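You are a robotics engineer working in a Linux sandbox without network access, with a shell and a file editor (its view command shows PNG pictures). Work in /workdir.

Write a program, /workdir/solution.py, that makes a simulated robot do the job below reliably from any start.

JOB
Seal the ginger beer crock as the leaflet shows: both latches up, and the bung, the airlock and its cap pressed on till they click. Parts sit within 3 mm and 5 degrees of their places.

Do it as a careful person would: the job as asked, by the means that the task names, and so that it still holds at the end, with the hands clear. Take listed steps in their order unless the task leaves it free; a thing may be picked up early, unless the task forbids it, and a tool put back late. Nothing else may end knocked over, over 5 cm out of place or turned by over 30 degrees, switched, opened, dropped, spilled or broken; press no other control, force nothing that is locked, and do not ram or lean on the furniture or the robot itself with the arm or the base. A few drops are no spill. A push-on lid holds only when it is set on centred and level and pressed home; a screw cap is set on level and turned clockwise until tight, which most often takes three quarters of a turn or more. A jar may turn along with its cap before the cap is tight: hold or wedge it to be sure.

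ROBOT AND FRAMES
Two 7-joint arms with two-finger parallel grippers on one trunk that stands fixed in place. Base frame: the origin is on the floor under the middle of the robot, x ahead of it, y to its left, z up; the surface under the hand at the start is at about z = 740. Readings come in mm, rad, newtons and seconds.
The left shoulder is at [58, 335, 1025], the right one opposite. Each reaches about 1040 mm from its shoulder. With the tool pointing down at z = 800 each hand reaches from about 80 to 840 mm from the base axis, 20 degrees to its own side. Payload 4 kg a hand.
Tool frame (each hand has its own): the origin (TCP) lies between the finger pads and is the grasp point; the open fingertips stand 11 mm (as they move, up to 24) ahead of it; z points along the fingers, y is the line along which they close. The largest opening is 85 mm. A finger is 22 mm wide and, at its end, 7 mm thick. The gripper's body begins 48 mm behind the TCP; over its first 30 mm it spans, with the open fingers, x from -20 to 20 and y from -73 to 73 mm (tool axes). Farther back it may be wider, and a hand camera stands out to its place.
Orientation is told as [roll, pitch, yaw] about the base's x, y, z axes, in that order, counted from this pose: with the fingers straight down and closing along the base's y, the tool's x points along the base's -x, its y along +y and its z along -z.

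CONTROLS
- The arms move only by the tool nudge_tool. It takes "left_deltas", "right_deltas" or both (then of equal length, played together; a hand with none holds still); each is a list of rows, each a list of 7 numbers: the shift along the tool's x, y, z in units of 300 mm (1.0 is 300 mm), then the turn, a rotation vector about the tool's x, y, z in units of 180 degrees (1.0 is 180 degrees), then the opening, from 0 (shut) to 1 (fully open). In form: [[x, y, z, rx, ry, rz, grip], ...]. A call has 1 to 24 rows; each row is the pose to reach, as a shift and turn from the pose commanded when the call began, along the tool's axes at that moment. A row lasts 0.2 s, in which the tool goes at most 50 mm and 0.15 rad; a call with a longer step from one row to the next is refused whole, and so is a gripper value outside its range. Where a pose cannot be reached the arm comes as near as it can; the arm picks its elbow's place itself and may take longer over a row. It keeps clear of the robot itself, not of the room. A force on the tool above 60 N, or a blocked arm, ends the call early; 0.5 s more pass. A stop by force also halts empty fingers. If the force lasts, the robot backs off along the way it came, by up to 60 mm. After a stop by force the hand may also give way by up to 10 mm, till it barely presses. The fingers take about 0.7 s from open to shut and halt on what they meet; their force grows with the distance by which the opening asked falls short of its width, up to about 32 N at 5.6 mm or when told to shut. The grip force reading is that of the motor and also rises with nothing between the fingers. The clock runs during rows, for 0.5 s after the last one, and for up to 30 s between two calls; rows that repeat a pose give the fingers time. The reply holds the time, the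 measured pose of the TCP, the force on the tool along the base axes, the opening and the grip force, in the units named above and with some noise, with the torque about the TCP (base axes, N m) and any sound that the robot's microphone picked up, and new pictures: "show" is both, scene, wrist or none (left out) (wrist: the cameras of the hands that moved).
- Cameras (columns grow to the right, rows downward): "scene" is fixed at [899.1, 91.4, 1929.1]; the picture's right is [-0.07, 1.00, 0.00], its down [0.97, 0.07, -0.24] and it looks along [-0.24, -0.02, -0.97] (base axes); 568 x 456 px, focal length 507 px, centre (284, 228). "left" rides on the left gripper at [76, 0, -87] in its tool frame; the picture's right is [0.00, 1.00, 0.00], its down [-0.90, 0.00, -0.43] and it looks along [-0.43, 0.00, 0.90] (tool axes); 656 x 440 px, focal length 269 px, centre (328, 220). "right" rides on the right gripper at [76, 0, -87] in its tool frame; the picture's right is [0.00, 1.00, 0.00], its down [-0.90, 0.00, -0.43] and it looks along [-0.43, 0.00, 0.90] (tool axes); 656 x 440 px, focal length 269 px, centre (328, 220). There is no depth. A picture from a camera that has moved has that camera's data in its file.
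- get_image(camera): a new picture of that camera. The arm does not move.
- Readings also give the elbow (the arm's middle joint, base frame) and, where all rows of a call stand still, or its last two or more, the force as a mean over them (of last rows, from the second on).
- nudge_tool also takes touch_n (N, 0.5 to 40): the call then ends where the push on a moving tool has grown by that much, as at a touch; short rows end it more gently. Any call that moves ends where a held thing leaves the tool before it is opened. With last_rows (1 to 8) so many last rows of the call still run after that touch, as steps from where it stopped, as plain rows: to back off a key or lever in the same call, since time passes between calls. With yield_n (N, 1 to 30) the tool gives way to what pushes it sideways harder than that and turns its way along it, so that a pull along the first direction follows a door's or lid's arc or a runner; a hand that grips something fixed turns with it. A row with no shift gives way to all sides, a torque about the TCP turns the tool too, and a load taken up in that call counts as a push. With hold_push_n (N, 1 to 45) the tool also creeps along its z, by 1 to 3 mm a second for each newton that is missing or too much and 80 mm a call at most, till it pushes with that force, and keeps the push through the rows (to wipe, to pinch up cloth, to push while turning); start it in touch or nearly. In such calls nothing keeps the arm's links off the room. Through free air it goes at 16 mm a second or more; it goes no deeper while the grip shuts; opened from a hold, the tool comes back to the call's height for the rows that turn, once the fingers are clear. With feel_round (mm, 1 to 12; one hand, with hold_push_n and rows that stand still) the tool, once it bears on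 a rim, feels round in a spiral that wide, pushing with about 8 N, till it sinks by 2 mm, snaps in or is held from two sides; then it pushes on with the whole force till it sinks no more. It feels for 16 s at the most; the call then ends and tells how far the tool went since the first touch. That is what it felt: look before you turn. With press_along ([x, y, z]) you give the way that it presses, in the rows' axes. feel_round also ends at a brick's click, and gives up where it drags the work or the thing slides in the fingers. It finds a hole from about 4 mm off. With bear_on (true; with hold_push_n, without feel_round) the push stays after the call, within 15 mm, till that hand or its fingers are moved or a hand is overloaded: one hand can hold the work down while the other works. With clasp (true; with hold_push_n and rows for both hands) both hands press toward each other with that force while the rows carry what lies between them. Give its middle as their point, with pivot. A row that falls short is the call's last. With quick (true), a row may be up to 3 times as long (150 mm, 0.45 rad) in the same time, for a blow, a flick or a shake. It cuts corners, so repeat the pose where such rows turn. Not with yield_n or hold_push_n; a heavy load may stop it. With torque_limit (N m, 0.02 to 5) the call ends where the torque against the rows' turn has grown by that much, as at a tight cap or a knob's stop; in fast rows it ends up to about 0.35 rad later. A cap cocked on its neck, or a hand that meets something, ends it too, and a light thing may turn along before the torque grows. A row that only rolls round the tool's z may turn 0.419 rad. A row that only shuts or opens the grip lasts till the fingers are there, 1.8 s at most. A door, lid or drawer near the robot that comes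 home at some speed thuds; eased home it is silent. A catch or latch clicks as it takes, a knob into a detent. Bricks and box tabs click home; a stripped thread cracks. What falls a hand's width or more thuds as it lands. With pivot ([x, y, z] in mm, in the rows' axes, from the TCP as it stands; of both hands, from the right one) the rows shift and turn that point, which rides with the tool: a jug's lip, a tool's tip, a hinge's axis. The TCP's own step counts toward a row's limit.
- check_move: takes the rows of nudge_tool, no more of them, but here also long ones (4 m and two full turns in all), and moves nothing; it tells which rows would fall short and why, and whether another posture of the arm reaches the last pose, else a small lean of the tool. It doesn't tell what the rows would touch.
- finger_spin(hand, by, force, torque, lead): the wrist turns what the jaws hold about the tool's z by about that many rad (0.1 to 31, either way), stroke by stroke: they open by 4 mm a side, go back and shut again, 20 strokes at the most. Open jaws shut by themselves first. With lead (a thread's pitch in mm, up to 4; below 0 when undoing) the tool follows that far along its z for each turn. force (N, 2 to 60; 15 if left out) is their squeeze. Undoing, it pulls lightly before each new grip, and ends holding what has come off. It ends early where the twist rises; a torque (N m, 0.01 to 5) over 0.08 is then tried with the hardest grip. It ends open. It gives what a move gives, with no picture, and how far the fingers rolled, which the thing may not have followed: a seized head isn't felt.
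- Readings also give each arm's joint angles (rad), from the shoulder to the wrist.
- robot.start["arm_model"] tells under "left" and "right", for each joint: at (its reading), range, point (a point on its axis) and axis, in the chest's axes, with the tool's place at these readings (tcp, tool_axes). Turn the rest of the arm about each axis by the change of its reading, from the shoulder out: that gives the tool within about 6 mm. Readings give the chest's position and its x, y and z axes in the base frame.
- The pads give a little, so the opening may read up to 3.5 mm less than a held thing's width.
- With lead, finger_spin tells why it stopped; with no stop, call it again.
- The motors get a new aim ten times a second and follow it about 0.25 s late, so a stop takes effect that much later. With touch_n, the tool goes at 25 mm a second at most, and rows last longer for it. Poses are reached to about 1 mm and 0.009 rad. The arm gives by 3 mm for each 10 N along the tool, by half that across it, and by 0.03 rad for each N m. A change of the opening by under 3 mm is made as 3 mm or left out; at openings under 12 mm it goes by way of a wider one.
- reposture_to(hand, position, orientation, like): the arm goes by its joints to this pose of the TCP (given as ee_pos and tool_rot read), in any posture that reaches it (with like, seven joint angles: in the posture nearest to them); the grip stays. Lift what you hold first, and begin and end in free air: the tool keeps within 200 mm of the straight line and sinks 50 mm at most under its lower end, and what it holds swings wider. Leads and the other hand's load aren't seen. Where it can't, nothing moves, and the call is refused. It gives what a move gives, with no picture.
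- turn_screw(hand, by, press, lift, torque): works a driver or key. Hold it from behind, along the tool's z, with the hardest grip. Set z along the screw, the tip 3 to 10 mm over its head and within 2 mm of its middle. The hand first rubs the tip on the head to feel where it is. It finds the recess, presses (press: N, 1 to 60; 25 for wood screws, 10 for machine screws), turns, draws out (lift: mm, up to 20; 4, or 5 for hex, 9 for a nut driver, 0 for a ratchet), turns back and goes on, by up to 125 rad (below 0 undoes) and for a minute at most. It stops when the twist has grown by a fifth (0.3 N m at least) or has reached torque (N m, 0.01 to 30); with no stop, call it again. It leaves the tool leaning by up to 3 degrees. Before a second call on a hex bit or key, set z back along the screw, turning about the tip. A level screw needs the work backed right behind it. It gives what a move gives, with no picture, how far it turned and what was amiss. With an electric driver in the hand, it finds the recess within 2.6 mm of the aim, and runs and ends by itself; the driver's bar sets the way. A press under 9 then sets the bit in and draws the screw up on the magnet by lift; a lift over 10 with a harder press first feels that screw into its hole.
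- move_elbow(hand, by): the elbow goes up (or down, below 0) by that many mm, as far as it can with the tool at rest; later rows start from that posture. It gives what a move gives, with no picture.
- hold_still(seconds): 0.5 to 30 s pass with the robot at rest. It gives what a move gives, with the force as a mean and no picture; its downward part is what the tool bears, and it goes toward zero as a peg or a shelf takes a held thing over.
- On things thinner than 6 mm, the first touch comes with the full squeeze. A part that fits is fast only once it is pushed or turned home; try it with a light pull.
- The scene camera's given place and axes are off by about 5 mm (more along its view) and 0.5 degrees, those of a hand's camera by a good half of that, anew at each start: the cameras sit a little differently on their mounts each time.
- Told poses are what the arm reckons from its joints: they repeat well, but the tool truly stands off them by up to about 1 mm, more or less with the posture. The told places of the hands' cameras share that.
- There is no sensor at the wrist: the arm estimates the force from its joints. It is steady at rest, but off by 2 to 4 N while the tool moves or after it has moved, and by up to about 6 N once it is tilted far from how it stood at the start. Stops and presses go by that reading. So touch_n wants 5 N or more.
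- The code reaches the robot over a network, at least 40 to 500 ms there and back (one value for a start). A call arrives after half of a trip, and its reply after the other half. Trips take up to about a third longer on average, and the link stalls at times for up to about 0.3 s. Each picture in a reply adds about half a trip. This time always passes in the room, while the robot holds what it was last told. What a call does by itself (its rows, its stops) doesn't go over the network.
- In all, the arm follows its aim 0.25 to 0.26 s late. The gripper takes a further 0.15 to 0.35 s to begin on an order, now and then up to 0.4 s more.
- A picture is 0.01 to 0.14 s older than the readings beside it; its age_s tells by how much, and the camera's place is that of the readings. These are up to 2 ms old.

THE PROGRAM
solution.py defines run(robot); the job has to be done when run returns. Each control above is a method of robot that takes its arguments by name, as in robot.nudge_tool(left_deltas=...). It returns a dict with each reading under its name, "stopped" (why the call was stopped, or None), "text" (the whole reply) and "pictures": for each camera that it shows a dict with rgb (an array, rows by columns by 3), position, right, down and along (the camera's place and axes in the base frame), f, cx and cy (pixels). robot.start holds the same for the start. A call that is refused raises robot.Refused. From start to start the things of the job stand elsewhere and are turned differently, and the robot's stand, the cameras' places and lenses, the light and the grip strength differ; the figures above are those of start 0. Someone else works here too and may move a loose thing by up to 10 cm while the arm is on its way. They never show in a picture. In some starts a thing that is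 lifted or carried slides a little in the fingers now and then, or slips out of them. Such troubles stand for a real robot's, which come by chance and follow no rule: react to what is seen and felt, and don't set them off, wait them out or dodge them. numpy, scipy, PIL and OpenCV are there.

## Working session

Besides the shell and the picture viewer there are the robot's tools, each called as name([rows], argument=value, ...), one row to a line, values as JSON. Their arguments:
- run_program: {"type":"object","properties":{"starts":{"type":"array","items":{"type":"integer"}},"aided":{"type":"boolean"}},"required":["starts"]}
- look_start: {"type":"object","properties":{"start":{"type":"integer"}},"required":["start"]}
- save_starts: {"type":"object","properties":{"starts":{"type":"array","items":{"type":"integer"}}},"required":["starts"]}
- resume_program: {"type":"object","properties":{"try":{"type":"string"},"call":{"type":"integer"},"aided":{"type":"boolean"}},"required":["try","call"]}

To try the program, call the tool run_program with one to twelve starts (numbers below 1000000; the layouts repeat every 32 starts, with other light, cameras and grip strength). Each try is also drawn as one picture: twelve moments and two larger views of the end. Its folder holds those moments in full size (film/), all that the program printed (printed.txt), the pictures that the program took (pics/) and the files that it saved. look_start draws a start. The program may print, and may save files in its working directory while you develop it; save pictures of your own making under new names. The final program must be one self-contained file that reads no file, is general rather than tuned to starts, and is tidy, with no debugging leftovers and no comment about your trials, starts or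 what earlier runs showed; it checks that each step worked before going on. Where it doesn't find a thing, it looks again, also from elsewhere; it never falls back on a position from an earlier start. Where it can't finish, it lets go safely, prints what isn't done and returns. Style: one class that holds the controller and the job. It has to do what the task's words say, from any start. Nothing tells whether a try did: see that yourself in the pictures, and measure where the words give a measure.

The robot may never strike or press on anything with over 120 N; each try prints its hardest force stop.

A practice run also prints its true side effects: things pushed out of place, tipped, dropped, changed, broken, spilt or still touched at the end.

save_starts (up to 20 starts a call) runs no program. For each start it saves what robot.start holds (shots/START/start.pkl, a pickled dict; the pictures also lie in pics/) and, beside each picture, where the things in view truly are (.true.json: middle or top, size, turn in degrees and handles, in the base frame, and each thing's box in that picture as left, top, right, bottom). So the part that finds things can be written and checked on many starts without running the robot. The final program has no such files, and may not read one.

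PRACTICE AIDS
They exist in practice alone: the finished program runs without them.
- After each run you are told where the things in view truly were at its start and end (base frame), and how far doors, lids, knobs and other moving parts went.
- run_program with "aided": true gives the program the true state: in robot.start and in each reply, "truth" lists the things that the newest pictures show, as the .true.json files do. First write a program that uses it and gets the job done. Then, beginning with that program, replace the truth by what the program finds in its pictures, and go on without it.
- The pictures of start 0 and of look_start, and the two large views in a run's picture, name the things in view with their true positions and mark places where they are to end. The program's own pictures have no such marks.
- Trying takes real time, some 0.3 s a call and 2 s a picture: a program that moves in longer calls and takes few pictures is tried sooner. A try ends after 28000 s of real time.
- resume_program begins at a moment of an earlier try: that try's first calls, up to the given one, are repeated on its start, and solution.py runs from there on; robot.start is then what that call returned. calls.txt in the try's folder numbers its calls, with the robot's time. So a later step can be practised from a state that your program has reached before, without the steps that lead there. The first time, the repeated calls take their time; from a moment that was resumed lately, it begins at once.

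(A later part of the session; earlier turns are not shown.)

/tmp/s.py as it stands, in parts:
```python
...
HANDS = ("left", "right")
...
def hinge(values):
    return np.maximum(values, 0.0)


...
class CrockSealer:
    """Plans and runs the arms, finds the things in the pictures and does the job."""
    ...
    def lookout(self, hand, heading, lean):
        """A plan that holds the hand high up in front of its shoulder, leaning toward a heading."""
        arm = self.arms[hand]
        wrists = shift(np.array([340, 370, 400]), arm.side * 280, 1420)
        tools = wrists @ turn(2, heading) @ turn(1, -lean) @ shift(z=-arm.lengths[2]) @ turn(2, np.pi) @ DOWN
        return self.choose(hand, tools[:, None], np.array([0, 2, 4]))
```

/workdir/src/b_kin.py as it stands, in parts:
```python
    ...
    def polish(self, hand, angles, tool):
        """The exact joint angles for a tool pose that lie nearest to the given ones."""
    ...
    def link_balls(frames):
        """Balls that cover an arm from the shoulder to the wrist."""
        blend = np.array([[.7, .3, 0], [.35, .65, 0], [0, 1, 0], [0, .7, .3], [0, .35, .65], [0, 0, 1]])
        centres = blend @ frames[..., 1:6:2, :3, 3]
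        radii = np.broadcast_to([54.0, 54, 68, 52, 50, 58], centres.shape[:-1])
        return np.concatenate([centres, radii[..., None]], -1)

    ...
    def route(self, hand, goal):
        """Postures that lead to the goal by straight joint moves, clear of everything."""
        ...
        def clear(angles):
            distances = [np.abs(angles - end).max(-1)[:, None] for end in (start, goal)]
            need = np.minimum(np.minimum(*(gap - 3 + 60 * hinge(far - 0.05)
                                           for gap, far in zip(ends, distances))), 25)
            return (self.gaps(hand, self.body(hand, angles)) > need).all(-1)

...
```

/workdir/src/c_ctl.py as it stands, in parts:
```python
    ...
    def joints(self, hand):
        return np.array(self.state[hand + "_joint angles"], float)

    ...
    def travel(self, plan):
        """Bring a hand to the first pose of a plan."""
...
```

```bash
cd /workdir && python3 - <<'E'
p='/workdir/src/b_kin.py'; s=open(p).read()
s=s.replace("[[.7, .3, 0], [.35, .65, 0], [0, 1, 0]","[[.5, .5, 0], [.25, .75, 0], [0, 1, 0]")
s=s.replace("gap - 3 + 60 * hinge(far - 0.05)","gap - 3 + 40 * hinge(far - 0.1)")
open(p,'w').write(s)
E
cat src/a_head.py src/b_kin.py src/c_ctl.py > /tmp/s.py && python3 - <<'E'
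import sys,pickle,time,numpy as np
sys.path.insert(0,'/tmp')
from s import *
np.set_printoptions(precision=2,suppress=True,linewidth=160)
class R: pass
for i in range(32):
    r=R(); r.start=pickle.load(open(f'shots/{i}/start.pkl','rb'))
    s=CrockSealer(r); o=[]
    for h in HANDS:
        a=s.arms[h]
        t=time.time(); p=s.lookout(h,0,.6); q=s.polish(h,p.angles,p.tools[0])
        try: n=len(s.route(h,q))
        except InterruptedError: n='FAIL'
        o.append((n,round(time.time()-t,1)))
    print(i,o,q if i<3 else '',end='; ')
E
```

```text
0 [(2, 0.0), (1, 0.0)] [ 0.17 -0.07  0.    1.72  0.12  0.9  -0.22]; 1 [(1, 0.0), (1, 0.0)] [ 0.17 -0.07  0.    1.72  0.12  0.9  -0.22]; 2 [(1, 0.0), (1, 0.0)] [ 0.18 -0.07  0.    1.72  0.12  0.9  -0.22]; 3 [(1, 0.0), (1, 0.0)] ; 4 [(2, 0.0), (1, 0.0)] ; 5 [(2, 0.0), (1, 0.0)] ; 6 [(1, 0.0), (1, 0.0)] ; 7 [(1, 0.0), (1, 0.0)] ; 8 [(1, 0.0), (2, 0.0)] ; 9 [(2, 0.0), (1, 0.0)] ; 10 [(1, 0.0), (1, 0.0)] ; 11 [(1, 0.0), (2, 0.0)] ; 12 [(1, 0.0), (2, 0.0)] ; 13 [(1, 0.0), (1, 0.0)] ; 14 [(1, 0.0), (2, 0.0)] ; 15 [(1, 0.0), (2, 0.0)] ; 16 [(1, 0.0), (1, 0.0)] ; 17 [(1, 0.0), (2, 0.0)] ; 18 [(1, 0.0), (2, 0.0)] ; 19 [(1, 0.0), (1, 0.0)] ; 20 [(1, 0.0), (1, 0.0)] ; 21 [(1, 0.0), (1, 0.0)] ; 22 [(1, 0.0), (2, 0.0)] ; 23 [(1, 0.0), (1, 0.0)] ; 24 [(1, 0.0), (1, 0.0)] ; 25 [(1, 0.0), (1, 0.0)] ; 26 [(1, 0.0), (2, 0.0)] ; 27 [(1, 0.0), (2, 0.0)] ; 28 [(1, 0.0), (1, 0.0)] ; 29 [(1, 0.0), (1, 0.0)] ; 30 [(1, 0.0), (1, 0.0)] ; 31 [(1, 0.0), (1, 0.0)] ; 
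```

```bash
cd /workdir && cat > dev/survey_collect.py <<'E'

import pickle,time
def run(robot):
    s=CrockSealer(robot); shots=[]; T={}
    def note(rep):
        t=rep.get('truth')
        if t:
            for x in (t['things'] if isinstance(t,dict) else t): T[x['name']]=x
    def keep(cam,P,tag):
        shots.append(dict(tag=tag,cam=cam,pic=P,rep={k:v for k,v in s.state.items() if k not in('pictures','arm_model','truth')},T=T))
    def pic(cam,tag):
        rep=robot.get_image(camera=cam); note(rep); keep(cam,rep['pictures'][cam],tag)
    note(robot.start)
    for c,P in robot.start['pictures'].items(): keep(c,P,'start')
    try:
        for h in HANDS:
            p=s.lookout(h,0,.6); s.travel(p); pic(h,'out')
            p=s.lookout(h,0,0); s.travel(p); s.parked[h]=s.joints(h); pic(h,'park')
        pic('scene','park')
        print('t',s.state['t'])
    finally:
        pickle.dump(shots,open('shots.pkl','wb')); pickle.dump({k:v for k,v in robot.start.items() if k not in('pictures','truth')},open('start.pkl','wb'))
E
cat src/a_head.py src/b_kin.py src/c_ctl.py dev/survey_collect.py > solution.py
```

```text
(no output)
```

run_program(starts=[32,33,34,35,36,37,38,39,40,41,42,43], aided=true)

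```text
start 32: the program ran to its end; ended at 24 s after 11 calls; force stops 0; side effects: none; picture: runs/012_start32/film.png
truly, at the start (base frame, mm): stoneware crock middle [687.0, 41.0, 799.0], turned -57.0 degrees; sealing ring middle [643.0, 501.0, 756.0], turned 60.0 degrees; crock lid middle [629.0, -319.0, 757.0], turned 106.0 degrees; airlock float middle [616.0, 301.0, 787.0], turned 104.0 degrees; rubber bung middle [664.0, 313.0, 783.0], turned 104.0 degrees; airlock middle [487.0, 98.0, 757.0], turned 45.0 degrees; airlock cap middle [572.0, 290.0, 776.0], turned 104.0 degrees; right crock latch middle [754.0, -64.0, 821.0], turned to 100.0 degrees (shut 0.0, open 100.0); left crock latch middle [620.0, 146.0, 821.0], turned to 100.0 degrees (shut 0.0, open 100.0); wooden parts block middle [591.0, 295.0, 754.0], turned 104.0 degrees; leaflet middle [308.0, 71.0, 873.0], turned 91.0 degrees; wooden cross rest middle [643.0, 501.0, 746.0], turned 60.0 degrees
truly, at the end (base frame, mm): stoneware crock middle [687.0, 41.0, 799.0], turned -57.0 degrees; sealing ring middle [643.0, 501.0, 756.0], turned 60.0 degrees; crock lid middle [629.0, -319.0, 757.0], turned 106.0 degrees; airlock float middle [616.0, 301.0, 787.0], turned 104.0 degrees; rubber bung middle [664.0, 313.0, 783.0], turned 104.0 degrees; airlock middle [487.0, 98.0, 757.0], turned 45.0 degrees; airlock cap middle [572.0, 290.0, 776.0], turned 104.0 degrees; leaflet middle [308.0, 71.0, 873.0], turned 91.0 degrees; left crock latch middle [620.0, 146.0, 821.0], turned to 100.0 degrees (shut 0.0, open 100.0); wooden parts block middle [591.0, 295.0, 754.0], turned 104.0 degrees
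truly, parts that move: right crock latch turns from 0 (shut) to 100 (open) degrees: 100 at the start, 100 to 100 on the way, 100 at the end; left crock latch turns from 0 (shut) to 100 (open) degrees: 100 at the start, 100 to 100 on the way, 100 at the end
t 24.1

start 33: the program ran to its end; ended at 24 s after 11 calls; force stops 0; side effects: none; picture: runs/012_start33/film.png
truly, at the start (base frame, mm): stoneware crock middle [603.0, 56.0, 799.0], turned -2.0 degrees; sealing ring middle [687.0, -477.0, 756.0], turned -74.0 degrees; crock lid middle [609.0, 299.0, 757.0], turned -131.0 degrees; airlock float middle [771.0, -270.0, 787.0], turned -82.0 degrees; rubber bung middle [721.0, -278.0, 783.0], turned -82.0 degrees; airlock middle [699.0, -92.0, 757.0], turned 22.0 degrees; airlock cap middle [815.0, -264.0, 776.0], turned -82.0 degrees; left crock latch middle [478.0, 60.0, 821.0], turned to 100.0 degrees (shut 0.0, open 100.0); right crock latch middle [728.0, 52.0, 821.0], turned to 100.0 degrees (shut 0.0, open 100.0)
truly, at the end (base frame, mm): stoneware crock middle [603.0, 56.0, 799.0], turned -2.0 degrees; sealing ring middle [687.0, -477.0, 756.0], turned -74.0 degrees; crock lid middle [609.0, 299.0, 757.0], turned -131.0 degrees; airlock float middle [771.0, -270.0, 787.0], turned -82.0 degrees; rubber bung middle [721.0, -278.0, 783.0], turned -82.0 degrees; airlock middle [699.0, -92.0, 757.0], turned 22.0 degrees; airlock cap middle [815.0, -264.0, 776.0], turned -82.0 degrees; left crock latch middle [478.0, 60.0, 821.0], turned to 100.0 degrees (shut 0.0, open 100.0)
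truly, parts that move: left crock latch turns from 0 (shut) to 100 (open) degrees: 100 at the start, 100 to 100 on the way, 100 at the end; right crock latch turns from 0 (shut) to 100 (open) degrees: 100 at the start, 100 to 100 on the way, 100 at the end
t 24.1

start 34: the program ran to its end; ended at 26 s after 11 calls; force stops 0; side effects: none; picture: runs/012_start34/film.png
truly, at the start (base frame, mm): stoneware crock middle [599.0, 51.0, 799.0], turned 33.0 degrees; sealing ring middle [761.0, -387.0, 756.0], turned -96.0 degrees; crock lid middle [619.0, 324.0, 757.0], turned -152.0 degrees; airlock float middle [630.0, -140.0, 787.0], turned -93.0 degrees; rubber bung middle [580.0, -137.0, 783.0], turned -93.0 degrees; airlock middle [816.0, -2.0, 757.0], turned 39.0 degrees; airlock cap middle [675.0, -143.0, 776.0], turned -93.0 degrees; left crock latch middle [494.0, -17.0, 821.0], turned to 100.0 degrees (shut 0.0, open 100.0); wooden parts block middle [655.0, -141.0, 754.0], turned -93.0 degrees; right crock latch middle [704.0, 118.0, 821.0], turned to 100.0 degrees (shut 0.0, open 100.0)
truly, at the end (base frame, mm): stoneware crock middle [599.0, 51.0, 799.0], turned 33.0 degrees; sealing ring middle [761.0, -387.0, 756.0], turned -96.0 degrees; crock lid middle [619.0, 324.0, 757.0], turned -152.0 degrees; airlock float middle [630.0, -140.0, 787.0], turned -93.0 degrees; rubber bung middle [580.0, -137.0, 783.0], turned -93.0 degrees; airlock middle [816.0, -2.0, 757.0], turned 39.0 degrees; airlock cap middle [675.0, -143.0, 776.0], turned -93.0 degrees; left crock latch middle [494.0, -17.0, 821.0], turned to 100.0 degrees (shut 0.0, open 100.0)
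truly, parts that move: left crock latch turns from 0 (shut) to 100 (open) degrees: 100 at the start, 100 to 100 on the way, 100 at the end; right crock latch turns from 0 (shut) to 100 (open) degrees: 100 at the start, 100 to 100 on the way, 100 at the end
t 25.2

start 35: the program ran to its end; ended at 26 s after 11 calls; force stops 0; side effects: none; picture: runs/012_start35/film.png
truly, at the start (base frame, mm): stoneware crock middle [544.0, 28.0, 799.0], turned 144.0 degrees; sealing ring middle [602.0, -363.0, 756.0], turned -118.0 degrees; crock lid middle [696.0, 312.0, 757.0], turned -162.0 degrees; airlock float middle [677.0, -153.0, 787.0], turned -92.0 degrees; rubber bung middle [627.0, -151.0, 783.0], turned -92.0 degrees; airlock middle [837.0, -264.0, 757.0], turned -127.0 degrees; airlock cap middle [722.0, -154.0, 776.0], turned -92.0 degrees; right crock latch middle [443.0, 102.0, 821.0], turned to 100.0 degrees (shut 0.0, open 100.0); left crock latch middle [645.0, -45.0, 821.0], turned to 100.0 degrees (shut 0.0, open 100.0); wooden cross rest middle [602.0, -363.0, 746.0], turned -118.0 degrees
truly, at the end (base frame, mm): stoneware crock middle [544.0, 28.0, 799.0], turned 144.0 degrees; sealing ring middle [602.0, -363.0, 756.0], turned -118.0 degrees; crock lid middle [696.0, 312.0, 757.0], turned -162.0 degrees; airlock float middle [677.0, -153.0, 787.0], turned -92.0 degrees; rubber bung middle [627.0, -151.0, 783.0], turned -92.0 degrees; airlock middle [837.0, -264.0, 757.0], turned -127.0 degrees; airlock cap middle [722.0, -154.0, 776.0], turned -92.0 degrees; right crock latch middle [443.0, 102.0, 821.0], turned to 100.0 degrees (shut 0.0, open 100.0)
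truly, parts that move: right crock latch turns from 0 (shut) to 100 (open) degrees: 100 at the start, 100 to 100 on the way, 100 at the end; left crock latch turns from 0 (shut) to 100 (open) degrees: 100 at the start, 100 to 100 on the way, 100 at the end
t 25.2

start 36: the program ran to its end; ended at 24 s after 11 calls; force stops 0; side effects: none; picture: runs/012_start36/film.png
truly, at the start (base frame, mm): stoneware crock middle [578.0, 25.0, 799.0], turned -146.0 degrees; sealing ring middle [665.0, -329.0, 756.0], turned -99.0 degrees; crock lid middle [570.0, 272.0, 757.0], turned 168.0 degrees; airlock float middle [667.0, -153.0, 787.0], turned -94.0 degrees; rubber bung middle [617.0, -150.0, 783.0], turned -94.0 degrees; airlock middle [906.0, -282.0, 757.0], turned -92.0 degrees; airlock cap middle [712.0, -156.0, 776.0], turned -94.0 degrees; left crock latch middle [682.0, 95.0, 821.0], turned to 100.0 degrees (shut 0.0, open 100.0); right crock latch middle [475.0, -44.0, 821.0], turned to 100.0 degrees (shut 0.0, open 100.0); leaflet middle [863.0, 135.0, 873.0], turned -100.0 degrees
truly, at the end (base frame, mm): stoneware crock middle [578.0, 25.0, 799.0], turned -146.0 degrees; sealing ring middle [665.0, -329.0, 756.0], turned -99.0 degrees; crock lid middle [570.0, 272.0, 757.0], turned 168.0 degrees; airlock float middle [667.0, -153.0, 787.0], turned -94.0 degrees; rubber bung middle [617.0, -150.0, 783.0], turned -94.0 degrees; airlock middle [906.0, -282.0, 757.0], turned -92.0 degrees; airlock cap middle [712.0, -156.0, 776.0], turned -94.0 degrees; right crock latch middle [475.0, -44.0, 821.0], turned to 100.0 degrees (shut 0.0, open 100.0)
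truly, parts that move: left crock latch turns from 0 (shut) to 100 (open) degrees: 100 at the start, 100 to 100 on the way, 100 at the end; right crock latch turns from 0 (shut) to 100 (open) degrees: 100 at the start, 100 to 100 on the way, 100 at the end
t 24.3

start 37: the program ran to its end; ended at 24 s after 11 calls; force stops 0; side effects: none; picture: runs/012_start37/film.png
truly, at the start (base frame, mm): stoneware crock middle [595.0, -16.0, 799.0], turned -104.0 degrees; sealing ring middle [699.0, 458.0, 756.0], turned 60.0 degrees; crock lid middle [674.0, -275.0, 757.0], turned -81.0 degrees; airlock float middle [705.0, 216.0, 787.0], turned 128.0 degrees; rubber bung middle [744.0, 247.0, 783.0], turned 128.0 degrees; airlock middle [523.0, 219.0, 757.0], turned -50.0 degrees; airlock cap middle [669.0, 189.0, 776.0], turned 128.0 degrees; right crock latch middle [565.0, -138.0, 821.0], turned to 100.0 degrees (shut 0.0, open 100.0); left crock latch middle [624.0, 105.0, 821.0], turned to 100.0 degrees (shut 0.0, open 100.0); leaflet middle [347.0, 70.0, 873.0], turned 89.0 degrees; wooden parts block middle [685.0, 201.0, 754.0], turned 128.0 degrees; wooden cross rest middle [699.0, 458.0, 746.0], turned 60.0 degrees
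truly, at the end (base frame, mm): stoneware crock middle [595.0, -16.0, 799.0], turned -104.0 degrees; sealing ring middle [699.0, 458.0, 756.0], turned 60.0 degrees; crock lid middle [674.0, -275.0, 757.0], turned -81.0 degrees; airlock float middle [705.0, 216.0, 787.0], turned 128.0 degrees; rubber bung middle [744.0, 247.0, 783.0], turned 128.0 degrees; airlock middle [523.0, 219.0, 757.0], turned -50.0 degrees; airlock cap middle [669.0, 189.0, 776.0], turned 128.0 degrees; leaflet middle [347.0, 70.0, 873.0], turned 89.0 degrees; right crock latch middle [565.0, -138.0, 821.0], turned to 100.0 degrees (shut 0.0, open 100.0); left crock latch middle [624.0, 105.0, 821.0], turned to 100.0 degrees (shut 0.0, open 100.0)
truly, parts that move: right crock latch turns from 0 (shut) to 100 (open) degrees: 100 at the start, 100 to 100 on the way, 100 at the end; left crock latch turns from 0 (shut) to 100 (open) degrees: 100 at the start, 100 to 100 on the way, 100 at the end
t 23.7

start 38: the program ran to its end; ended at 27 s after 11 calls; force stops 0; side effects: none; picture: runs/012_start38/film.png
truly, at the start (base frame, mm): stoneware crock middle [589.0, 12.0, 799.0], turned 55.0 degrees; sealing ring middle [741.0, -394.0, 756.0], turned -101.0 degrees; crock lid middle [680.0, 354.0, 757.0], turned -46.0 degrees; airlock float middle [749.0, -198.0, 787.0], turned -106.0 degrees; rubber bung middle [701.0, -184.0, 783.0], turned -106.0 degrees; airlock middle [583.0, -198.0, 757.0], turned -49.0 degrees; airlock cap middle [792.0, -211.0, 776.0], turned -106.0 degrees; left crock latch middle [517.0, -89.0, 821.0], turned to 100.0 degrees (shut 0.0, open 100.0); right crock latch middle [661.0, 114.0, 821.0], turned to 100.0 degrees (shut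 0.0, open 100.0)
truly, at the end (base frame, mm): stoneware crock middle [589.0, 12.0, 799.0], turned 55.0 degrees; sealing ring middle [741.0, -394.0, 756.0], turned -101.0 degrees; crock lid middle [680.0, 354.0, 757.0], turned -46.0 degrees; airlock float middle [749.0, -198.0, 787.0], turned -106.0 degrees; rubber bung middle [701.0, -184.0, 783.0], turned -106.0 degrees; airlock middle [583.0, -198.0, 757.0], turned -49.0 degrees; airlock cap middle [792.0, -211.0, 776.0], turned -106.0 degrees; left crock latch middle [517.0, -89.0, 821.0], turned to 100.0 degrees (shut 0.0, open 100.0)
truly, parts that move: left crock latch turns from 0 (shut) to 100 (open) degrees: 100 at the start, 100 to 100 on the way, 100 at the end; right crock latch turns from 0 (shut) to 100 (open) degrees: 100 at the start, 100 to 100 on the way, 100 at the end
t 26.0

start 39: the program ran to its end; ended at 23 s after 11 calls; force stops 0; side effects: none; picture: runs/012_start39/film.png
truly, at the start (base frame, mm): stoneware crock middle [544.0, -173.0, 799.0], turned 144.0 degrees; sealing ring middle [691.0, -556.0, 756.0], turned -104.0 degrees; crock lid middle [577.0, 176.0, 757.0], turned -18.0 degrees; airlock float middle [652.0, -347.0, 787.0], turned -92.0 degrees; rubber bung middle [602.0, -345.0, 783.0], turned -92.0 degrees; airlock middle [741.0, -227.0, 757.0], turned -126.0 degrees; airlock cap middle [697.0, -349.0, 776.0], turned -92.0 degrees; left crock latch middle [645.0, -246.0, 821.0], turned to 100.0 degrees (shut 0.0, open 100.0); right crock latch middle [442.0, -101.0, 821.0], turned to 100.0 degrees (shut 0.0, open 100.0); wooden parts block middle [677.0, -348.0, 754.0], turned -92.0 degrees; wooden cross rest middle [691.0,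 -556.0, 746.0], turned -104.0 degrees
truly, at the end (base frame, mm): stoneware crock middle [544.0, -173.0, 799.0], turned 144.0 degrees; sealing ring middle [691.0, -556.0, 756.0], turned -104.0 degrees; crock lid middle [577.0, 176.0, 757.0], turned -18.0 degrees; airlock float middle [652.0, -347.0, 787.0], turned -92.0 degrees; rubber bung middle [602.0, -345.0, 783.0], turned -92.0 degrees; airlock middle [741.0, -227.0, 757.0], turned -126.0 degrees; airlock cap middle [697.0, -349.0, 776.0], turned -92.0 degrees; right crock latch middle [442.0, -101.0, 821.0], turned to 100.0 degrees (shut 0.0, open 100.0); left crock latch middle [645.0, -246.0, 821.0], turned to 100.0 degrees (shut 0.0, open 100.0)
truly, parts that move: left crock latch turns from 0 (shut) to 100 (open) degrees: 100 at the start, 100 to 100 on the way, 100 at the end; right crock latch turns from 0 (shut) to 100 (open) degrees: 100 at the start, 100 to 100 on the way, 100 at the end
t 23.1

start 40: the program ran to its end; ended at 25 s after 11 calls; force stops 0; side effects: none; picture: runs/012_start40/film.png
truly, at the start (base frame, mm): stoneware crock middle [583.0, -132.0, 799.0], turned 82.0 degrees; sealing ring middle [737.0, -508.0, 756.0], turned -82.0 degrees; crock lid middle [637.0, 222.0, 757.0], turned 169.0 degrees; airlock float middle [721.0, -299.0, 787.0], turned -102.0 degrees; rubber bung middle [672.0, -289.0, 783.0], turned -102.0 degrees; airlock middle [773.0, -137.0, 757.0], turned -67.0 degrees; airlock cap middle [765.0, -308.0, 776.0], turned -102.0 degrees; left crock latch middle [566.0, -256.0, 821.0], turned to 100.0 degrees (shut 0.0, open 100.0); right crock latch middle [600.0, -9.0, 821.0], turned to 100.0 degrees (shut 0.0,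 open 100.0); wooden parts block middle [746.0, -304.0, 754.0], turned -102.0 degrees
truly, at the end (base frame, mm): stoneware crock middle [583.0, -132.0, 799.0], turned 82.0 degrees; sealing ring middle [737.0, -508.0, 756.0], turned -82.0 degrees; crock lid middle [637.0, 222.0, 757.0], turned 169.0 degrees; airlock float middle [721.0, -299.0, 787.0], turned -102.0 degrees; rubber bung middle [672.0, -289.0, 783.0], turned -102.0 degrees; airlock middle [773.0, -137.0, 757.0], turned -67.0 degrees; airlock cap middle [765.0, -308.0, 776.0], turned -102.0 degrees; left crock latch middle [566.0, -256.0, 821.0], turned to 100.0 degrees (shut 0.0, open 100.0)
truly, parts that move: left crock latch turns from 0 (shut) to 100 (open) degrees: 100 at the start, 100 to 100 on the way, 100 at the end; right crock latch turns from 0 (shut) to 100 (open) degrees: 100 at the start, 100 to 100 on the way, 100 at the end
t 24.8

start 41: the program ran to its end; ended at 24 s after 12 calls; force stops 0; side effects: none; picture: runs/012_start41/film.png
truly, at the start (base frame, mm): stoneware crock middle [659.0, 140.0, 799.0], turned 101.0 degrees; sealing ring middle [792.0, -237.0, 756.0], turned -99.0 degrees; crock lid middle [681.0, 459.0, 757.0], turned 71.0 degrees; airlock float middle [571.0, -43.0, 787.0], turned -89.0 degrees; rubber bung middle [521.0, -44.0, 783.0], turned -89.0 degrees; airlock middle [501.0, -164.0, 757.0], turned 137.0 degrees; airlock cap middle [616.0, -42.0, 776.0], turned -89.0 degrees; right crock latch middle [635.0, 262.0, 821.0], turned to 100.0 degrees (shut 0.0, open 100.0); left crock latch middle [684.0, 18.0, 821.0], turned to 100.0 degrees (shut 0.0, open 100.0); wooden parts block middle [596.0, -43.0, 754.0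], turned -89.0 degrees
truly, at the end (base frame, mm): stoneware crock middle [659.0, 140.0, 799.0], turned 101.0 degrees; sealing ring middle [792.0, -237.0, 756.0], turned -99.0 degrees; crock lid middle [681.0, 459.0, 757.0], turned 71.0 degrees; airlock float middle [571.0, -43.0, 787.0], turned -89.0 degrees; rubber bung middle [521.0, -44.0, 783.0], turned -89.0 degrees; airlock middle [501.0, -164.0, 757.0], turned 137.0 degrees; airlock cap middle [616.0, -42.0, 776.0], turned -89.0 degrees; right crock latch middle [635.0, 262.0, 821.0], turned to 100.0 degrees (shut 0.0, open 100.0)
truly, parts that move: right crock latch turns from 0 (shut) to 100 (open) degrees: 100 at the start, 100 to 100 on the way, 100 at the end; left crock latch turns from 0 (shut) to 100 (open) degrees: 100 at the start, 100 to 100 on the way, 100 at the end
t 24.0

start 42: the program ran to its end; ended at 26 s after 11 calls; force stops 0; side effects: none; picture: runs/012_start42/film.png
truly, at the start (base frame, mm): stoneware crock middle [598.0, -37.0, 799.0], turned -16.0 degrees; sealing ring middle [558.0, -514.0, 756.0], turned -117.0 degrees; crock lid middle [592.0, 270.0, 757.0], turned -138.0 degrees; airlock float middle [628.0, -269.0, 787.0], turned -128.0 degrees; rubber bung middle [589.0, -239.0, 783.0], turned -128.0 degrees; airlock middle [707.0, -331.0, 783.0], turned -128.0 degrees; airlock cap middle [664.0, -297.0, 776.0], turned -128.0 degrees; left crock latch middle [478.0, -4.0, 821.0], turned to 100.0 degrees (shut 0.0, open 100.0); wooden parts block middle [648.0, -285.0, 754.0], turned -128.0 degrees; right crock latch middle [718.0, -71.0, 821.0], turned to 100.0 degrees (shut 0.0, open 100.0)
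truly, at the end (base frame, mm): stoneware crock middle [598.0, -37.0, 799.0], turned -16.0 degrees; sealing ring middle [558.0, -514.0, 756.0], turned -117.0 degrees; crock lid middle [592.0, 270.0, 757.0], turned -138.0 degrees; airlock float middle [628.0, -269.0, 787.0], turned -128.0 degrees; rubber bung middle [589.0, -239.0, 783.0], turned -128.0 degrees; airlock middle [707.0, -331.0, 783.0], turned -128.0 degrees; airlock cap middle [664.0, -297.0, 776.0], turned -128.0 degrees; left crock latch middle [478.0, -4.0, 821.0], turned to 100.0 degrees (shut 0.0, open 100.0)
truly, parts that move: left crock latch turns from 0 (shut) to 100 (open) degrees: 100 at the start, 100 to 100 on the way, 100 at the end; right crock latch turns from 0 (shut) to 100 (open) degrees: 100 at the start, 100 to 100 on the way, 100 at the end
t 25.5

start 43: the program ran to its end; ended at 26 s after 12 calls; force stops 0; side effects: none; picture: runs/012_start43/film.png
truly, at the start (base frame, mm): stoneware crock middle [672.0, -64.0, 799.0], turned -80.0 degrees; sealing ring middle [751.0, -508.0, 756.0], turned -100.0 degrees; crock lid middle [624.0, 179.0, 757.0], turned -119.0 degrees; airlock float middle [824.0, -312.0, 787.0], turned -75.0 degrees; rubber bung middle [776.0, -325.0, 783.0], turned -75.0 degrees; airlock middle [648.0, -242.0, 757.0], turned -33.0 degrees; airlock cap middle [868.0, -301.0, 776.0], turned -75.0 degrees; left crock latch middle [651.0, 58.0, 821.0], turned to 100.0 degrees (shut 0.0, open 100.0); right crock latch middle [694.0, -187.0, 821.0], turned to 100.0 degrees (shut 0.0, open 100.0)
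truly, at the end (base frame, mm): stoneware crock middle [672.0, -64.0, 799.0], turned -80.0 degrees; sealing ring middle [751.0, -508.0, 756.0], turned -100.0 degrees; crock lid middle [624.0, 179.0, 757.0], turned -119.0 degrees; airlock float middle [824.0, -312.0, 787.0], turned -75.0 degrees; rubber bung middle [776.0, -325.0, 783.0], turned -75.0 degrees; airlock middle [648.0, -242.0, 757.0], turned -33.0 degrees; airlock cap middle [868.0, -301.0, 776.0], turned -75.0 degrees
truly, parts that move: left crock latch turns from 0 (shut) to 100 (open) degrees: 100 at the start, 100 to 100 on the way, 100 at the end; right crock latch turns from 0 (shut) to 100 (open) degrees: 100 at the start, 100 to 100 on the way, 100 at the end
t 25.3
```

```bash
ls /workdir/runs
```

```text
003_start6
004_start6
005_start20
006_start19
007_start19
008_start19
009_start19
010_start19
011_start19
012_start32
012_start33
012_start34
012_start35
012_start36
012_start37
012_start38
012_start39
012_start40
012_start41
012_start42
012_start43
```

run_program(starts=[44,45,46,47,48,49,50,51,52,53,54,55], aided=true)

```text
start 44: the program ran to its end; ended at 26 s after 11 calls; force stops 0; side effects: none; picture: runs/013_start44/film.png
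truly, at the start (base frame, mm): stoneware crock middle [654.0, -21.0, 799.0], turned -74.0 degrees; sealing ring middle [851.0, -359.0, 756.0], turned -97.0 degrees; crock lid middle [674.0, 320.0, 757.0], turned -8.0 degrees; airlock float middle [625.0, -207.0, 787.0], turned -85.0 degrees; rubber bung middle [575.0, -211.0, 783.0], turned -85.0 degrees; airlock middle [805.0, 111.0, 757.0], turned -103.0 degrees; airlock cap middle [670.0, -203.0, 776.0], turned -85.0 degrees; left crock latch middle [619.0, 99.0, 821.0], turned to 100.0 degrees (shut 0.0, open 100.0); right crock latch middle [688.0, -141.0, 821.0], turned to 100.0 degrees (shut 0.0, open 100.0); wooden parts block middle [650.0, -205.0, 754.0], turned -85.0 degrees
truly, at the end (base frame, mm): stoneware crock middle [654.0, -21.0, 799.0], turned -74.0 degrees; sealing ring middle [851.0, -359.0, 756.0], turned -97.0 degrees; crock lid middle [674.0, 320.0, 757.0], turned -8.0 degrees; airlock float middle [625.0, -207.0, 787.0], turned -85.0 degrees; rubber bung middle [575.0, -211.0, 783.0], turned -85.0 degrees; airlock middle [805.0, 111.0, 757.0], turned -103.0 degrees; airlock cap middle [670.0, -203.0, 776.0], turned -85.0 degrees; left crock latch middle [619.0, 99.0, 821.0], turned to 100.0 degrees (shut 0.0, open 100.0)
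truly, parts that move: left crock latch turns from 0 (shut) to 100 (open) degrees: 100 at the start, 100 to 100 on the way, 100 at the end; right crock latch turns from 0 (shut) to 100 (open) degrees: 100 at the start, 100 to 100 on the way, 100 at the end
t 25.3

start 45: the program ran to its end; ended at 29 s after 11 calls; force stops 0; side effects: none; picture: runs/013_start45/film.png
truly, at the start (base frame, mm): stoneware crock middle [570.0, 39.0, 799.0], turned -92.0 degrees; sealing ring middle [767.0, -346.0, 756.0], turned -94.0 degrees; crock lid middle [580.0, 283.0, 757.0], turned -106.0 degrees; airlock float middle [646.0, -146.0, 787.0], turned -75.0 degrees; rubber bung middle [598.0, -159.0, 783.0], turned -75.0 degrees; airlock middle [761.0, -12.0, 757.0], turned 170.0 degrees; airlock cap middle [690.0, -135.0, 776.0], turned -75.0 degrees; left crock latch middle [575.0, 164.0, 821.0], turned to 100.0 degrees (shut 0.0, open 100.0); right crock latch middle [565.0, -85.0, 821.0], turned to 100.0 degrees (shut 0.0, open 100.0); wooden parts block middle [671.0, -140.0, 754.0], turned -75.0 degrees
truly, at the end (base frame, mm): stoneware crock middle [570.0, 39.0, 799.0], turned -92.0 degrees; sealing ring middle [767.0, -346.0, 756.0], turned -94.0 degrees; crock lid middle [580.0, 283.0, 757.0], turned -106.0 degrees; airlock float middle [646.0, -146.0, 787.0], turned -75.0 degrees; rubber bung middle [598.0, -159.0, 783.0], turned -75.0 degrees; airlock middle [761.0, -12.0, 757.0], turned 170.0 degrees; airlock cap middle [690.0, -135.0, 776.0], turned -75.0 degrees; left crock latch middle [575.0, 164.0, 821.0], turned to 100.0 degrees (shut 0.0, open 100.0); right crock latch middle [565.0, -85.0, 821.0], turned to 100.0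 degrees (shut 0.0, open 100.0)
truly, parts that move: left crock latch turns from 0 (shut) to 100 (open) degrees: 100 at the start, 100 to 100 on the way, 100 at the end; right crock latch turns from 0 (shut) to 100 (open) degrees: 100 at the start, 100 to 100 on the way, 100 at the end
t 27.4

start 46: the program ran to its end; ended at 26 s after 11 calls; force stops 0; side effects: none; picture: runs/013_start46/film.png
truly, at the start (base frame, mm): stoneware crock middle [656.0, -120.0, 799.0], turned -102.0 degrees; sealing ring middle [845.0, -485.0, 756.0], turned -83.0 degrees; crock lid middle [612.0, 119.0, 757.0], turned 174.0 degrees; airlock float middle [768.0, -316.0, 787.0], turned -93.0 degrees; rubber bung middle [718.0, -313.0, 783.0], turned -93.0 degrees; airlock middle [572.0, -293.0, 757.0], turned -42.0 degrees; airlock cap middle [813.0, -319.0, 776.0], turned -93.0 degrees; right crock latch middle [629.0, -241.0, 821.0], turned to 100.0 degrees (shut 0.0, open 100.0); left crock latch middle [682.0, 2.0, 821.0], turned to 100.0 degrees (shut 0.0, open 100.0)
truly, at the end (base frame, mm): stoneware crock middle [656.0, -120.0, 799.0], turned -102.0 degrees; sealing ring middle [845.0, -485.0, 756.0], turned -83.0 degrees; crock lid middle [612.0, 119.0, 757.0], turned 174.0 degrees; airlock float middle [768.0, -316.0, 787.0], turned -93.0 degrees; rubber bung middle [718.0, -313.0, 783.0], turned -93.0 degrees; airlock middle [572.0, -293.0, 757.0], turned -42.0 degrees; airlock cap middle [813.0, -319.0, 776.0], turned -93.0 degrees; right crock latch middle [629.0, -241.0, 821.0], turned to 100.0 degrees (shut 0.0, open 100.0)
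truly, parts that move: right crock latch turns from 0 (shut) to 100 (open) degrees: 100 at the start, 100 to 100 on the way, 100 at the end; left crock latch turns from 0 (shut) to 100 (open) degrees: 100 at the start, 100 to 100 on the way, 100 at the end
t 25.7

start 47: the program ran to its end; ended at 28 s after 11 calls; force stops 0; side effects: none; picture: runs/013_start47/film.png
truly, at the start (base frame, mm): stoneware crock middle [511.0, -134.0, 799.0], turned 150.0 degrees; sealing ring middle [613.0, -493.0, 756.0], turned -98.0 degrees; crock lid middle [489.0, 158.0, 757.0], turned -175.0 degrees; airlock float middle [560.0, -325.0, 787.0], turned -81.0 degrees; rubber bung middle [511.0, -333.0, 783.0], turned -81.0 degrees; airlock middle [681.0, -173.0, 757.0], turned -176.0 degrees; airlock cap middle [605.0, -318.0, 776.0], turned -81.0 degrees; right crock latch middle [403.0, -72.0, 821.0], turned to 100.0 degrees (shut 0.0, open 100.0); left crock latch middle [619.0, -197.0, 821.0], turned to 100.0 degrees (shut 0.0, open 100.0); wooden parts block middle [585.0, -321.0, 754.0], turned -81.0 degrees; wooden cross rest middle [613.0, -493.0, 746.0], turned -98.0 degrees; leaflet middle [894.0, -78.0, 873.0], turned -90.0 degrees
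truly, at the end (base frame, mm): stoneware crock middle [511.0, -134.0, 799.0], turned 150.0 degrees; sealing ring middle [613.0, -493.0, 756.0], turned -98.0 degrees; crock lid middle [489.0, 158.0, 757.0], turned -175.0 degrees; airlock float middle [560.0, -325.0, 787.0], turned -81.0 degrees; rubber bung middle [511.0, -333.0, 783.0], turned -81.0 degrees; airlock middle [681.0, -173.0, 757.0], turned -176.0 degrees; airlock cap middle [605.0, -318.0, 776.0], turned -81.0 degrees; right crock latch middle [403.0, -72.0, 821.0], turned to 100.0 degrees (shut 0.0, open 100.0); left crock latch middle [619.0, -197.0, 821.0], turned to 100.0 degrees (shut 0.0, open 100.0); wooden parts block middle [585.0, -321.0, 754.0], turned -81.0 degrees
truly, parts that move: right crock latch turns from 0 (shut) to 100 (open) degrees: 100 at the start, 100 to 100 on the way, 100 at the end; left crock latch turns from 0 (shut) to 100 (open) degrees: 100 at the start, 100 to 100 on the way, 100 at the end
t 26.6

start 48: the program ran to its end; ended at 30 s after 12 calls; force stops 0; side effects: none; picture: runs/013_start48/film.png
truly, at the start (base frame, mm): stoneware crock middle [675.0, -19.0, 799.0], turned 109.0 degrees; sealing ring middle [838.0, -443.0, 756.0], turned -84.0 degrees; crock lid middle [639.0, 241.0, 757.0], turned 9.0 degrees; airlock float middle [630.0, -280.0, 787.0], turned -94.0 degrees; rubber bung middle [580.0, -277.0, 783.0], turned -94.0 degrees; airlock middle [588.0, -196.0, 757.0], turned -1.0 degrees; airlock cap middle [674.0, -284.0, 776.0], turned -94.0 degrees; right crock latch middle [634.0, 98.0, 821.0], turned to 100.0 degrees (shut 0.0, open 100.0); wooden parts block middle [654.0, -282.0, 754.0], turned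 -94.0 degrees; left crock latch middle [716.0, -137.0, 821.0], turned to 100.0 degrees (shut 0.0, open 100.0)
truly, at the end (base frame, mm): stoneware crock middle [675.0, -19.0, 799.0], turned 109.0 degrees; sealing ring middle [838.0, -443.0, 756.0], turned -84.0 degrees; crock lid middle [639.0, 241.0, 757.0], turned 9.0 degrees; airlock float middle [630.0, -280.0, 787.0], turned -94.0 degrees; rubber bung middle [580.0, -277.0, 783.0], turned -94.0 degrees; airlock middle [588.0, -196.0, 757.0], turned -1.0 degrees; airlock cap middle [674.0, -284.0, 776.0], turned -94.0 degrees
truly, parts that move: right crock latch turns from 0 (shut) to 100 (open) degrees: 100 at the start, 100 to 100 on the way, 100 at the end; left crock latch turns from 0 (shut) to 100 (open) degrees: 100 at the start, 100 to 100 on the way, 100 at the end
t 28.1

start 49: the program ran to its end; ended at 24 s after 12 calls; force stops 0; side effects: none; picture: runs/013_start49/film.png
truly, at the start (base frame, mm): stoneware crock middle [629.0, -55.0, 799.0], turned 8.0 degrees; sealing ring middle [576.0, -516.0, 756.0], turned -83.0 degrees; crock lid middle [623.0, 211.0, 757.0], turned 115.0 degrees; airlock float middle [514.0, -271.0, 787.0], turned -109.0 degrees; rubber bung middle [467.0, -254.0, 783.0], turned -109.0 degrees; airlock middle [753.0, -326.0, 757.0], turned -38.0 degrees; airlock cap middle [557.0, -285.0, 776.0], turned -109.0 degrees; wooden parts block middle [538.0, -279.0, 754.0], turned -109.0 degrees; wooden cross rest middle [576.0, -516.0, 746.0], turned -83.0 degrees; left crock latch middle [505.0, -73.0, 821.0], turned to 100.0 degrees (shut 0.0, open 100.0); right crock latch middle [752.0, -37.0, 821.0], turned to 100.0 degrees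 (shut 0.0, open 100.0)
truly, at the end (base frame, mm): stoneware crock middle [629.0, -55.0, 799.0], turned 8.0 degrees; sealing ring middle [576.0, -516.0, 756.0], turned -83.0 degrees; crock lid middle [623.0, 211.0, 757.0], turned 115.0 degrees; airlock float middle [514.0, -271.0, 787.0], turned -109.0 degrees; rubber bung middle [467.0, -254.0, 783.0], turned -109.0 degrees; airlock middle [753.0, -326.0, 757.0], turned -38.0 degrees; airlock cap middle [557.0, -285.0, 776.0], turned -109.0 degrees; left crock latch middle [505.0, -73.0, 821.0], turned to 100.0 degrees (shut 0.0, open 100.0); wooden parts block middle [538.0, -279.0, 754.0], turned -109.0 degrees
truly, parts that move: left crock latch turns from 0 (shut) to 100 (open) degrees: 100 at the start, 100 to 100 on the way, 100 at the end; right crock latch turns from 0 (shut) to 100 (open) degrees: 100 at the start, 100 to 100 on the way, 100 at the end
t 23.8

start 50: the program ran to its end; ended at 26 s after 12 calls; force stops 0; side effects: none; picture: runs/013_start50/film.png
truly, at the start (base frame, mm): stoneware crock middle [684.0, -71.0, 799.0], turned -59.0 degrees; sealing ring middle [718.0, -429.0, 756.0], turned -96.0 degrees; crock lid middle [767.0, 208.0, 757.0], turned -128.0 degrees; airlock float middle [739.0, -272.0, 787.0], turned -89.0 degrees; rubber bung middle [689.0, -273.0, 783.0], turned -89.0 degrees; airlock middle [508.0, -270.0, 757.0], turned 111.0 degrees; airlock cap middle [784.0, -270.0, 776.0], turned -89.0 degrees; left crock latch middle [621.0, 36.0, 821.0], turned to 100.0 degrees (shut 0.0, open 100.0); right crock latch middle [748.0, -178.0, 821.0], turned to 100.0 degrees (shut 0.0, open 100.0); wooden parts block middle [764.0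, -271.0, 754.0], turned -89.0 degrees; wooden cross rest middle [718.0, -429.0, 746.0], turned -96.0 degrees
truly, at the end (base frame, mm): stoneware crock middle [684.0, -71.0, 799.0], turned -59.0 degrees; sealing ring middle [718.0, -429.0, 756.0], turned -96.0 degrees; crock lid middle [767.0, 208.0, 757.0], turned -128.0 degrees; airlock float middle [739.0, -272.0, 787.0], turned -89.0 degrees; rubber bung middle [689.0, -273.0, 783.0], turned -89.0 degrees; airlock middle [508.0, -270.0, 757.0], turned 111.0 degrees; airlock cap middle [784.0, -270.0, 776.0], turned -89.0 degrees
truly, parts that move: left crock latch turns from 0 (shut) to 100 (open) degrees: 100 at the start, 100 to 100 on the way, 100 at the end; right crock latch turns from 0 (shut) to 100 (open) degrees: 100 at the start, 100 to 100 on the way, 100 at the end
t 25.7

start 51: the program ran to its end; ended at 25 s after 11 calls; force stops 0; side effects: none; picture: runs/013_start51/film.png
truly, at the start (base frame, mm): stoneware crock middle [536.0, -15.0, 799.0], turned 134.0 degrees; sealing ring middle [592.0, -474.0, 756.0], turned -90.0 degrees; crock lid middle [618.0, 286.0, 757.0], turned -51.0 degrees; airlock float middle [582.0, -228.0, 787.0], turned -93.0 degrees; rubber bung middle [532.0, -226.0, 783.0], turned -93.0 degrees; airlock middle [716.0, -119.0, 757.0], turned -68.0 degrees; airlock cap middle [627.0, -230.0, 776.0], turned -93.0 degrees; right crock latch middle [451.0, 76.0, 821.0], turned to 100.0 degrees (shut 0.0, open 100.0); left crock latch middle [622.0, -105.0, 821.0], turned to 100.0 degrees (shut 0.0, open 100.0); wooden parts block middle [607.0, -229.0, 754.0], turned -93.0 degrees
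truly, at the end (base frame, mm): stoneware crock middle [536.0, -15.0, 799.0], turned 134.0 degrees; sealing ring middle [592.0, -474.0, 756.0], turned -90.0 degrees; crock lid middle [618.0, 286.0, 757.0], turned -51.0 degrees; airlock float middle [582.0, -228.0, 787.0], turned -93.0 degrees; rubber bung middle [532.0, -226.0, 783.0], turned -93.0 degrees; airlock middle [716.0, -119.0, 757.0], turned -68.0 degrees; airlock cap middle [627.0, -230.0, 776.0], turned -93.0 degrees; right crock latch middle [451.0, 76.0, 821.0], turned to 100.0 degrees (shut 0.0, open 100.0); left crock latch middle [622.0, -105.0, 821.0], turned to 100.0 degrees (shut 0.0, open 100.0); wooden parts block middle [607.0, -229.0, 754.0], turned -93.0 degrees
truly, parts that move: right crock latch turns from 0 (shut) to 100 (open) degrees: 100 at the start, 100 to 100 on the way, 100 at the end; left crock latch turns from 0 (shut) to 100 (open) degrees: 100 at the start, 100 to 100 on the way, 100 at the end
t 24.2

start 52: the program ran to its end; ended at 25 s after 11 calls; force stops 0; side effects: none; picture: runs/013_start52/film.png
truly, at the start (base frame, mm): stoneware crock middle [641.0, 22.0, 799.0], turned 118.0 degrees; sealing ring middle [616.0, -408.0, 756.0], turned -107.0 degrees; crock lid middle [711.0, 310.0, 757.0], turned -76.0 degrees; airlock float middle [654.0, -227.0, 787.0], turned -85.0 degrees; rubber bung middle [604.0, -231.0, 783.0], turned -85.0 degrees; airlock middle [820.0, -364.0, 757.0], turned -3.0 degrees; airlock cap middle [698.0, -223.0, 776.0], turned -85.0 degrees; right crock latch middle [581.0, 132.0, 821.0], turned to 100.0 degrees (shut 0.0, open 100.0); left crock latch middle [700.0, -88.0, 821.0], turned to 100.0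 degrees (shut 0.0, open 100.0); wooden parts block middle [679.0, -225.0, 754.0], turned -85.0 degrees; wooden cross rest middle [616.0, -408.0, 746.0], turned -107.0 degrees
truly, at the end (base frame, mm): stoneware crock middle [641.0, 22.0, 799.0], turned 118.0 degrees; sealing ring middle [616.0, -408.0, 756.0], turned -107.0 degrees; crock lid middle [711.0, 310.0, 757.0], turned -76.0 degrees; airlock float middle [654.0, -227.0, 787.0], turned -85.0 degrees; rubber bung middle [604.0, -231.0, 783.0], turned -85.0 degrees; airlock middle [820.0, -364.0, 757.0], turned -3.0 degrees; airlock cap middle [698.0, -223.0, 776.0], turned -85.0 degrees; right crock latch middle [581.0, 132.0, 821.0], turned to 100.0 degrees (shut 0.0, open 100.0)
truly, parts that move: right crock latch turns from 0 (shut) to 100 (open) degrees: 100 at the start, 100 to 100 on the way, 100 at the end; left crock latch turns from 0 (shut) to 100 (open) degrees: 100 at the start, 100 to 100 on the way, 100 at the end
t 24.8

start 53: the program ran to its end; ended at 26 s after 11 calls; force stops 0; side effects: none; picture: runs/013_start53/film.png
truly, at the start (base frame, mm): stoneware crock middle [621.0, 16.0, 799.0], turned -64.0 degrees; sealing ring middle [641.0, -346.0, 756.0], turned -85.0 degrees; crock lid middle [533.0, 305.0, 757.0], turned 66.0 degrees; airlock float middle [696.0, -181.0, 787.0], turned -91.0 degrees; rubber bung middle [646.0, -180.0, 783.0], turned -91.0 degrees; airlock middle [754.0, 219.0, 757.0], turned -35.0 degrees; airlock cap middle [741.0, -182.0, 776.0], turned -91.0 degrees; right crock latch middle [676.0, -96.0, 821.0], turned to 100.0 degrees (shut 0.0, open 100.0); left crock latch middle [567.0, 128.0, 821.0], turned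 to 100.0 degrees (shut 0.0, open 100.0); wooden parts block middle [721.0, -182.0, 754.0], turned -91.0 degrees; wooden cross rest middle [641.0, -346.0, 746.0], turned -85.0 degrees
truly, at the end (base frame, mm): stoneware crock middle [621.0, 16.0, 799.0], turned -64.0 degrees; sealing ring middle [641.0, -346.0, 756.0], turned -85.0 degrees; crock lid middle [533.0, 305.0, 757.0], turned 66.0 degrees; airlock float middle [696.0, -181.0, 787.0], turned -91.0 degrees; rubber bung middle [646.0, -180.0, 783.0], turned -91.0 degrees; airlock middle [754.0, 219.0, 757.0], turned -35.0 degrees; airlock cap middle [741.0, -182.0, 776.0], turned -91.0 degrees; left crock latch middle [567.0, 128.0, 821.0], turned to 100.0 degrees (shut 0.0, open 100.0)
truly, parts that move: right crock latch turns from 0 (shut) to 100 (open) degrees: 100 at the start, 100 to 100 on the way, 100 at the end; left crock latch turns from 0 (shut) to 100 (open) degrees: 100 at the start, 100 to 100 on the way, 100 at the end
t 25.6

start 54: the program ran to its end; ended at 24 s after 11 calls; force stops 0; side effects: none; picture: runs/013_start54/film.png
truly, at the start (base frame, mm): stoneware crock middle [684.0, -146.0, 799.0], turned 163.0 degrees; sealing ring middle [729.0, -551.0, 756.0], turned -89.0 degrees; crock lid middle [508.0, 87.0, 757.0], turned 172.0 degrees; airlock float middle [610.0, -340.0, 787.0], turned -90.0 degrees; rubber bung middle [560.0, -341.0, 783.0], turned -90.0 degrees; airlock middle [514.0, -411.0, 757.0], turned 129.0 degrees; airlock cap middle [655.0, -340.0, 776.0], turned -90.0 degrees; right crock latch middle [565.0, -110.0, 821.0], turned to 100.0 degrees (shut 0.0, open 100.0); wooden parts block middle [635.0, -340.0, 754.0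], turned -90.0 degrees
truly, at the end (base frame, mm): stoneware crock middle [684.0, -146.0, 799.0], turned 163.0 degrees; sealing ring middle [729.0, -551.0, 756.0], turned -89.0 degrees; crock lid middle [508.0, 87.0, 757.0], turned 172.0 degrees; airlock float middle [610.0, -340.0, 787.0], turned -90.0 degrees; rubber bung middle [560.0, -341.0, 783.0], turned -90.0 degrees; airlock middle [514.0, -411.0, 757.0], turned 129.0 degrees; airlock cap middle [655.0, -340.0, 776.0], turned -90.0 degrees; right crock latch middle [565.0, -110.0, 821.0], turned to 100.0 degrees (shut 0.0, open 100.0)
truly, parts that move: right crock latch turns from 0 (shut) to 100 (open) degrees: 100 at the start, 100 to 100 on the way, 100 at the end; left crock latch turns from 0 (shut) to 100 (open) degrees: 100 at the start, 100 to 100 on the way, 100 at the end
t 23.7

start 55: the program ran to its end; ended at 29 s after 11 calls; force stops 0; side effects: none; picture: runs/013_start55/film.png
truly, at the start (base frame, mm): stoneware crock middle [505.0, -59.0, 799.0], turned 177.0 degrees; sealing ring middle [695.0, -392.0, 756.0], turned -97.0 degrees; crock lid middle [707.0, 368.0, 757.0], turned -128.0 degrees; airlock float middle [635.0, -213.0, 787.0], turned -90.0 degrees; rubber bung middle [585.0, -213.0, 783.0], turned -90.0 degrees; airlock middle [434.0, -293.0, 757.0], turned -132.0 degrees; airlock cap middle [680.0, -213.0, 776.0], turned -90.0 degrees; right crock latch middle [381.0, -53.0, 821.0], turned to 100.0 degrees (shut 0.0, open 100.0); left crock latch middle [630.0, -66.0, 821.0], turned to 100.0 degrees (shut 0.0, open 100.0); wooden parts block middle [660.0, -213.0, 754.0], turned -90.0 degrees; wooden cross rest middle [695.0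, -392.0, 746.0], turned -97.0 degrees
truly, at the end (base frame, mm): stoneware crock middle [505.0, -59.0, 799.0], turned 177.0 degrees; sealing ring middle [695.0, -392.0, 756.0], turned -97.0 degrees; crock lid middle [707.0, 368.0, 757.0], turned -128.0 degrees; airlock float middle [635.0, -213.0, 787.0], turned -90.0 degrees; rubber bung middle [585.0, -213.0, 783.0], turned -90.0 degrees; airlock middle [434.0, -293.0, 757.0], turned -132.0 degrees; airlock cap middle [680.0, -213.0, 776.0], turned -90.0 degrees; right crock latch middle [381.0, -53.0, 821.0], turned to 100.0 degrees (shut 0.0, open 100.0)
truly, parts that move: right crock latch turns from 0 (shut) to 100 (open) degrees: 100 at the start, 100 to 100 on the way, 100 at the end; left crock latch turns from 0 (shut) to 100 (open) degrees: 100 at the start, 100 to 100 on the way, 100 at the end
t 27.3
```

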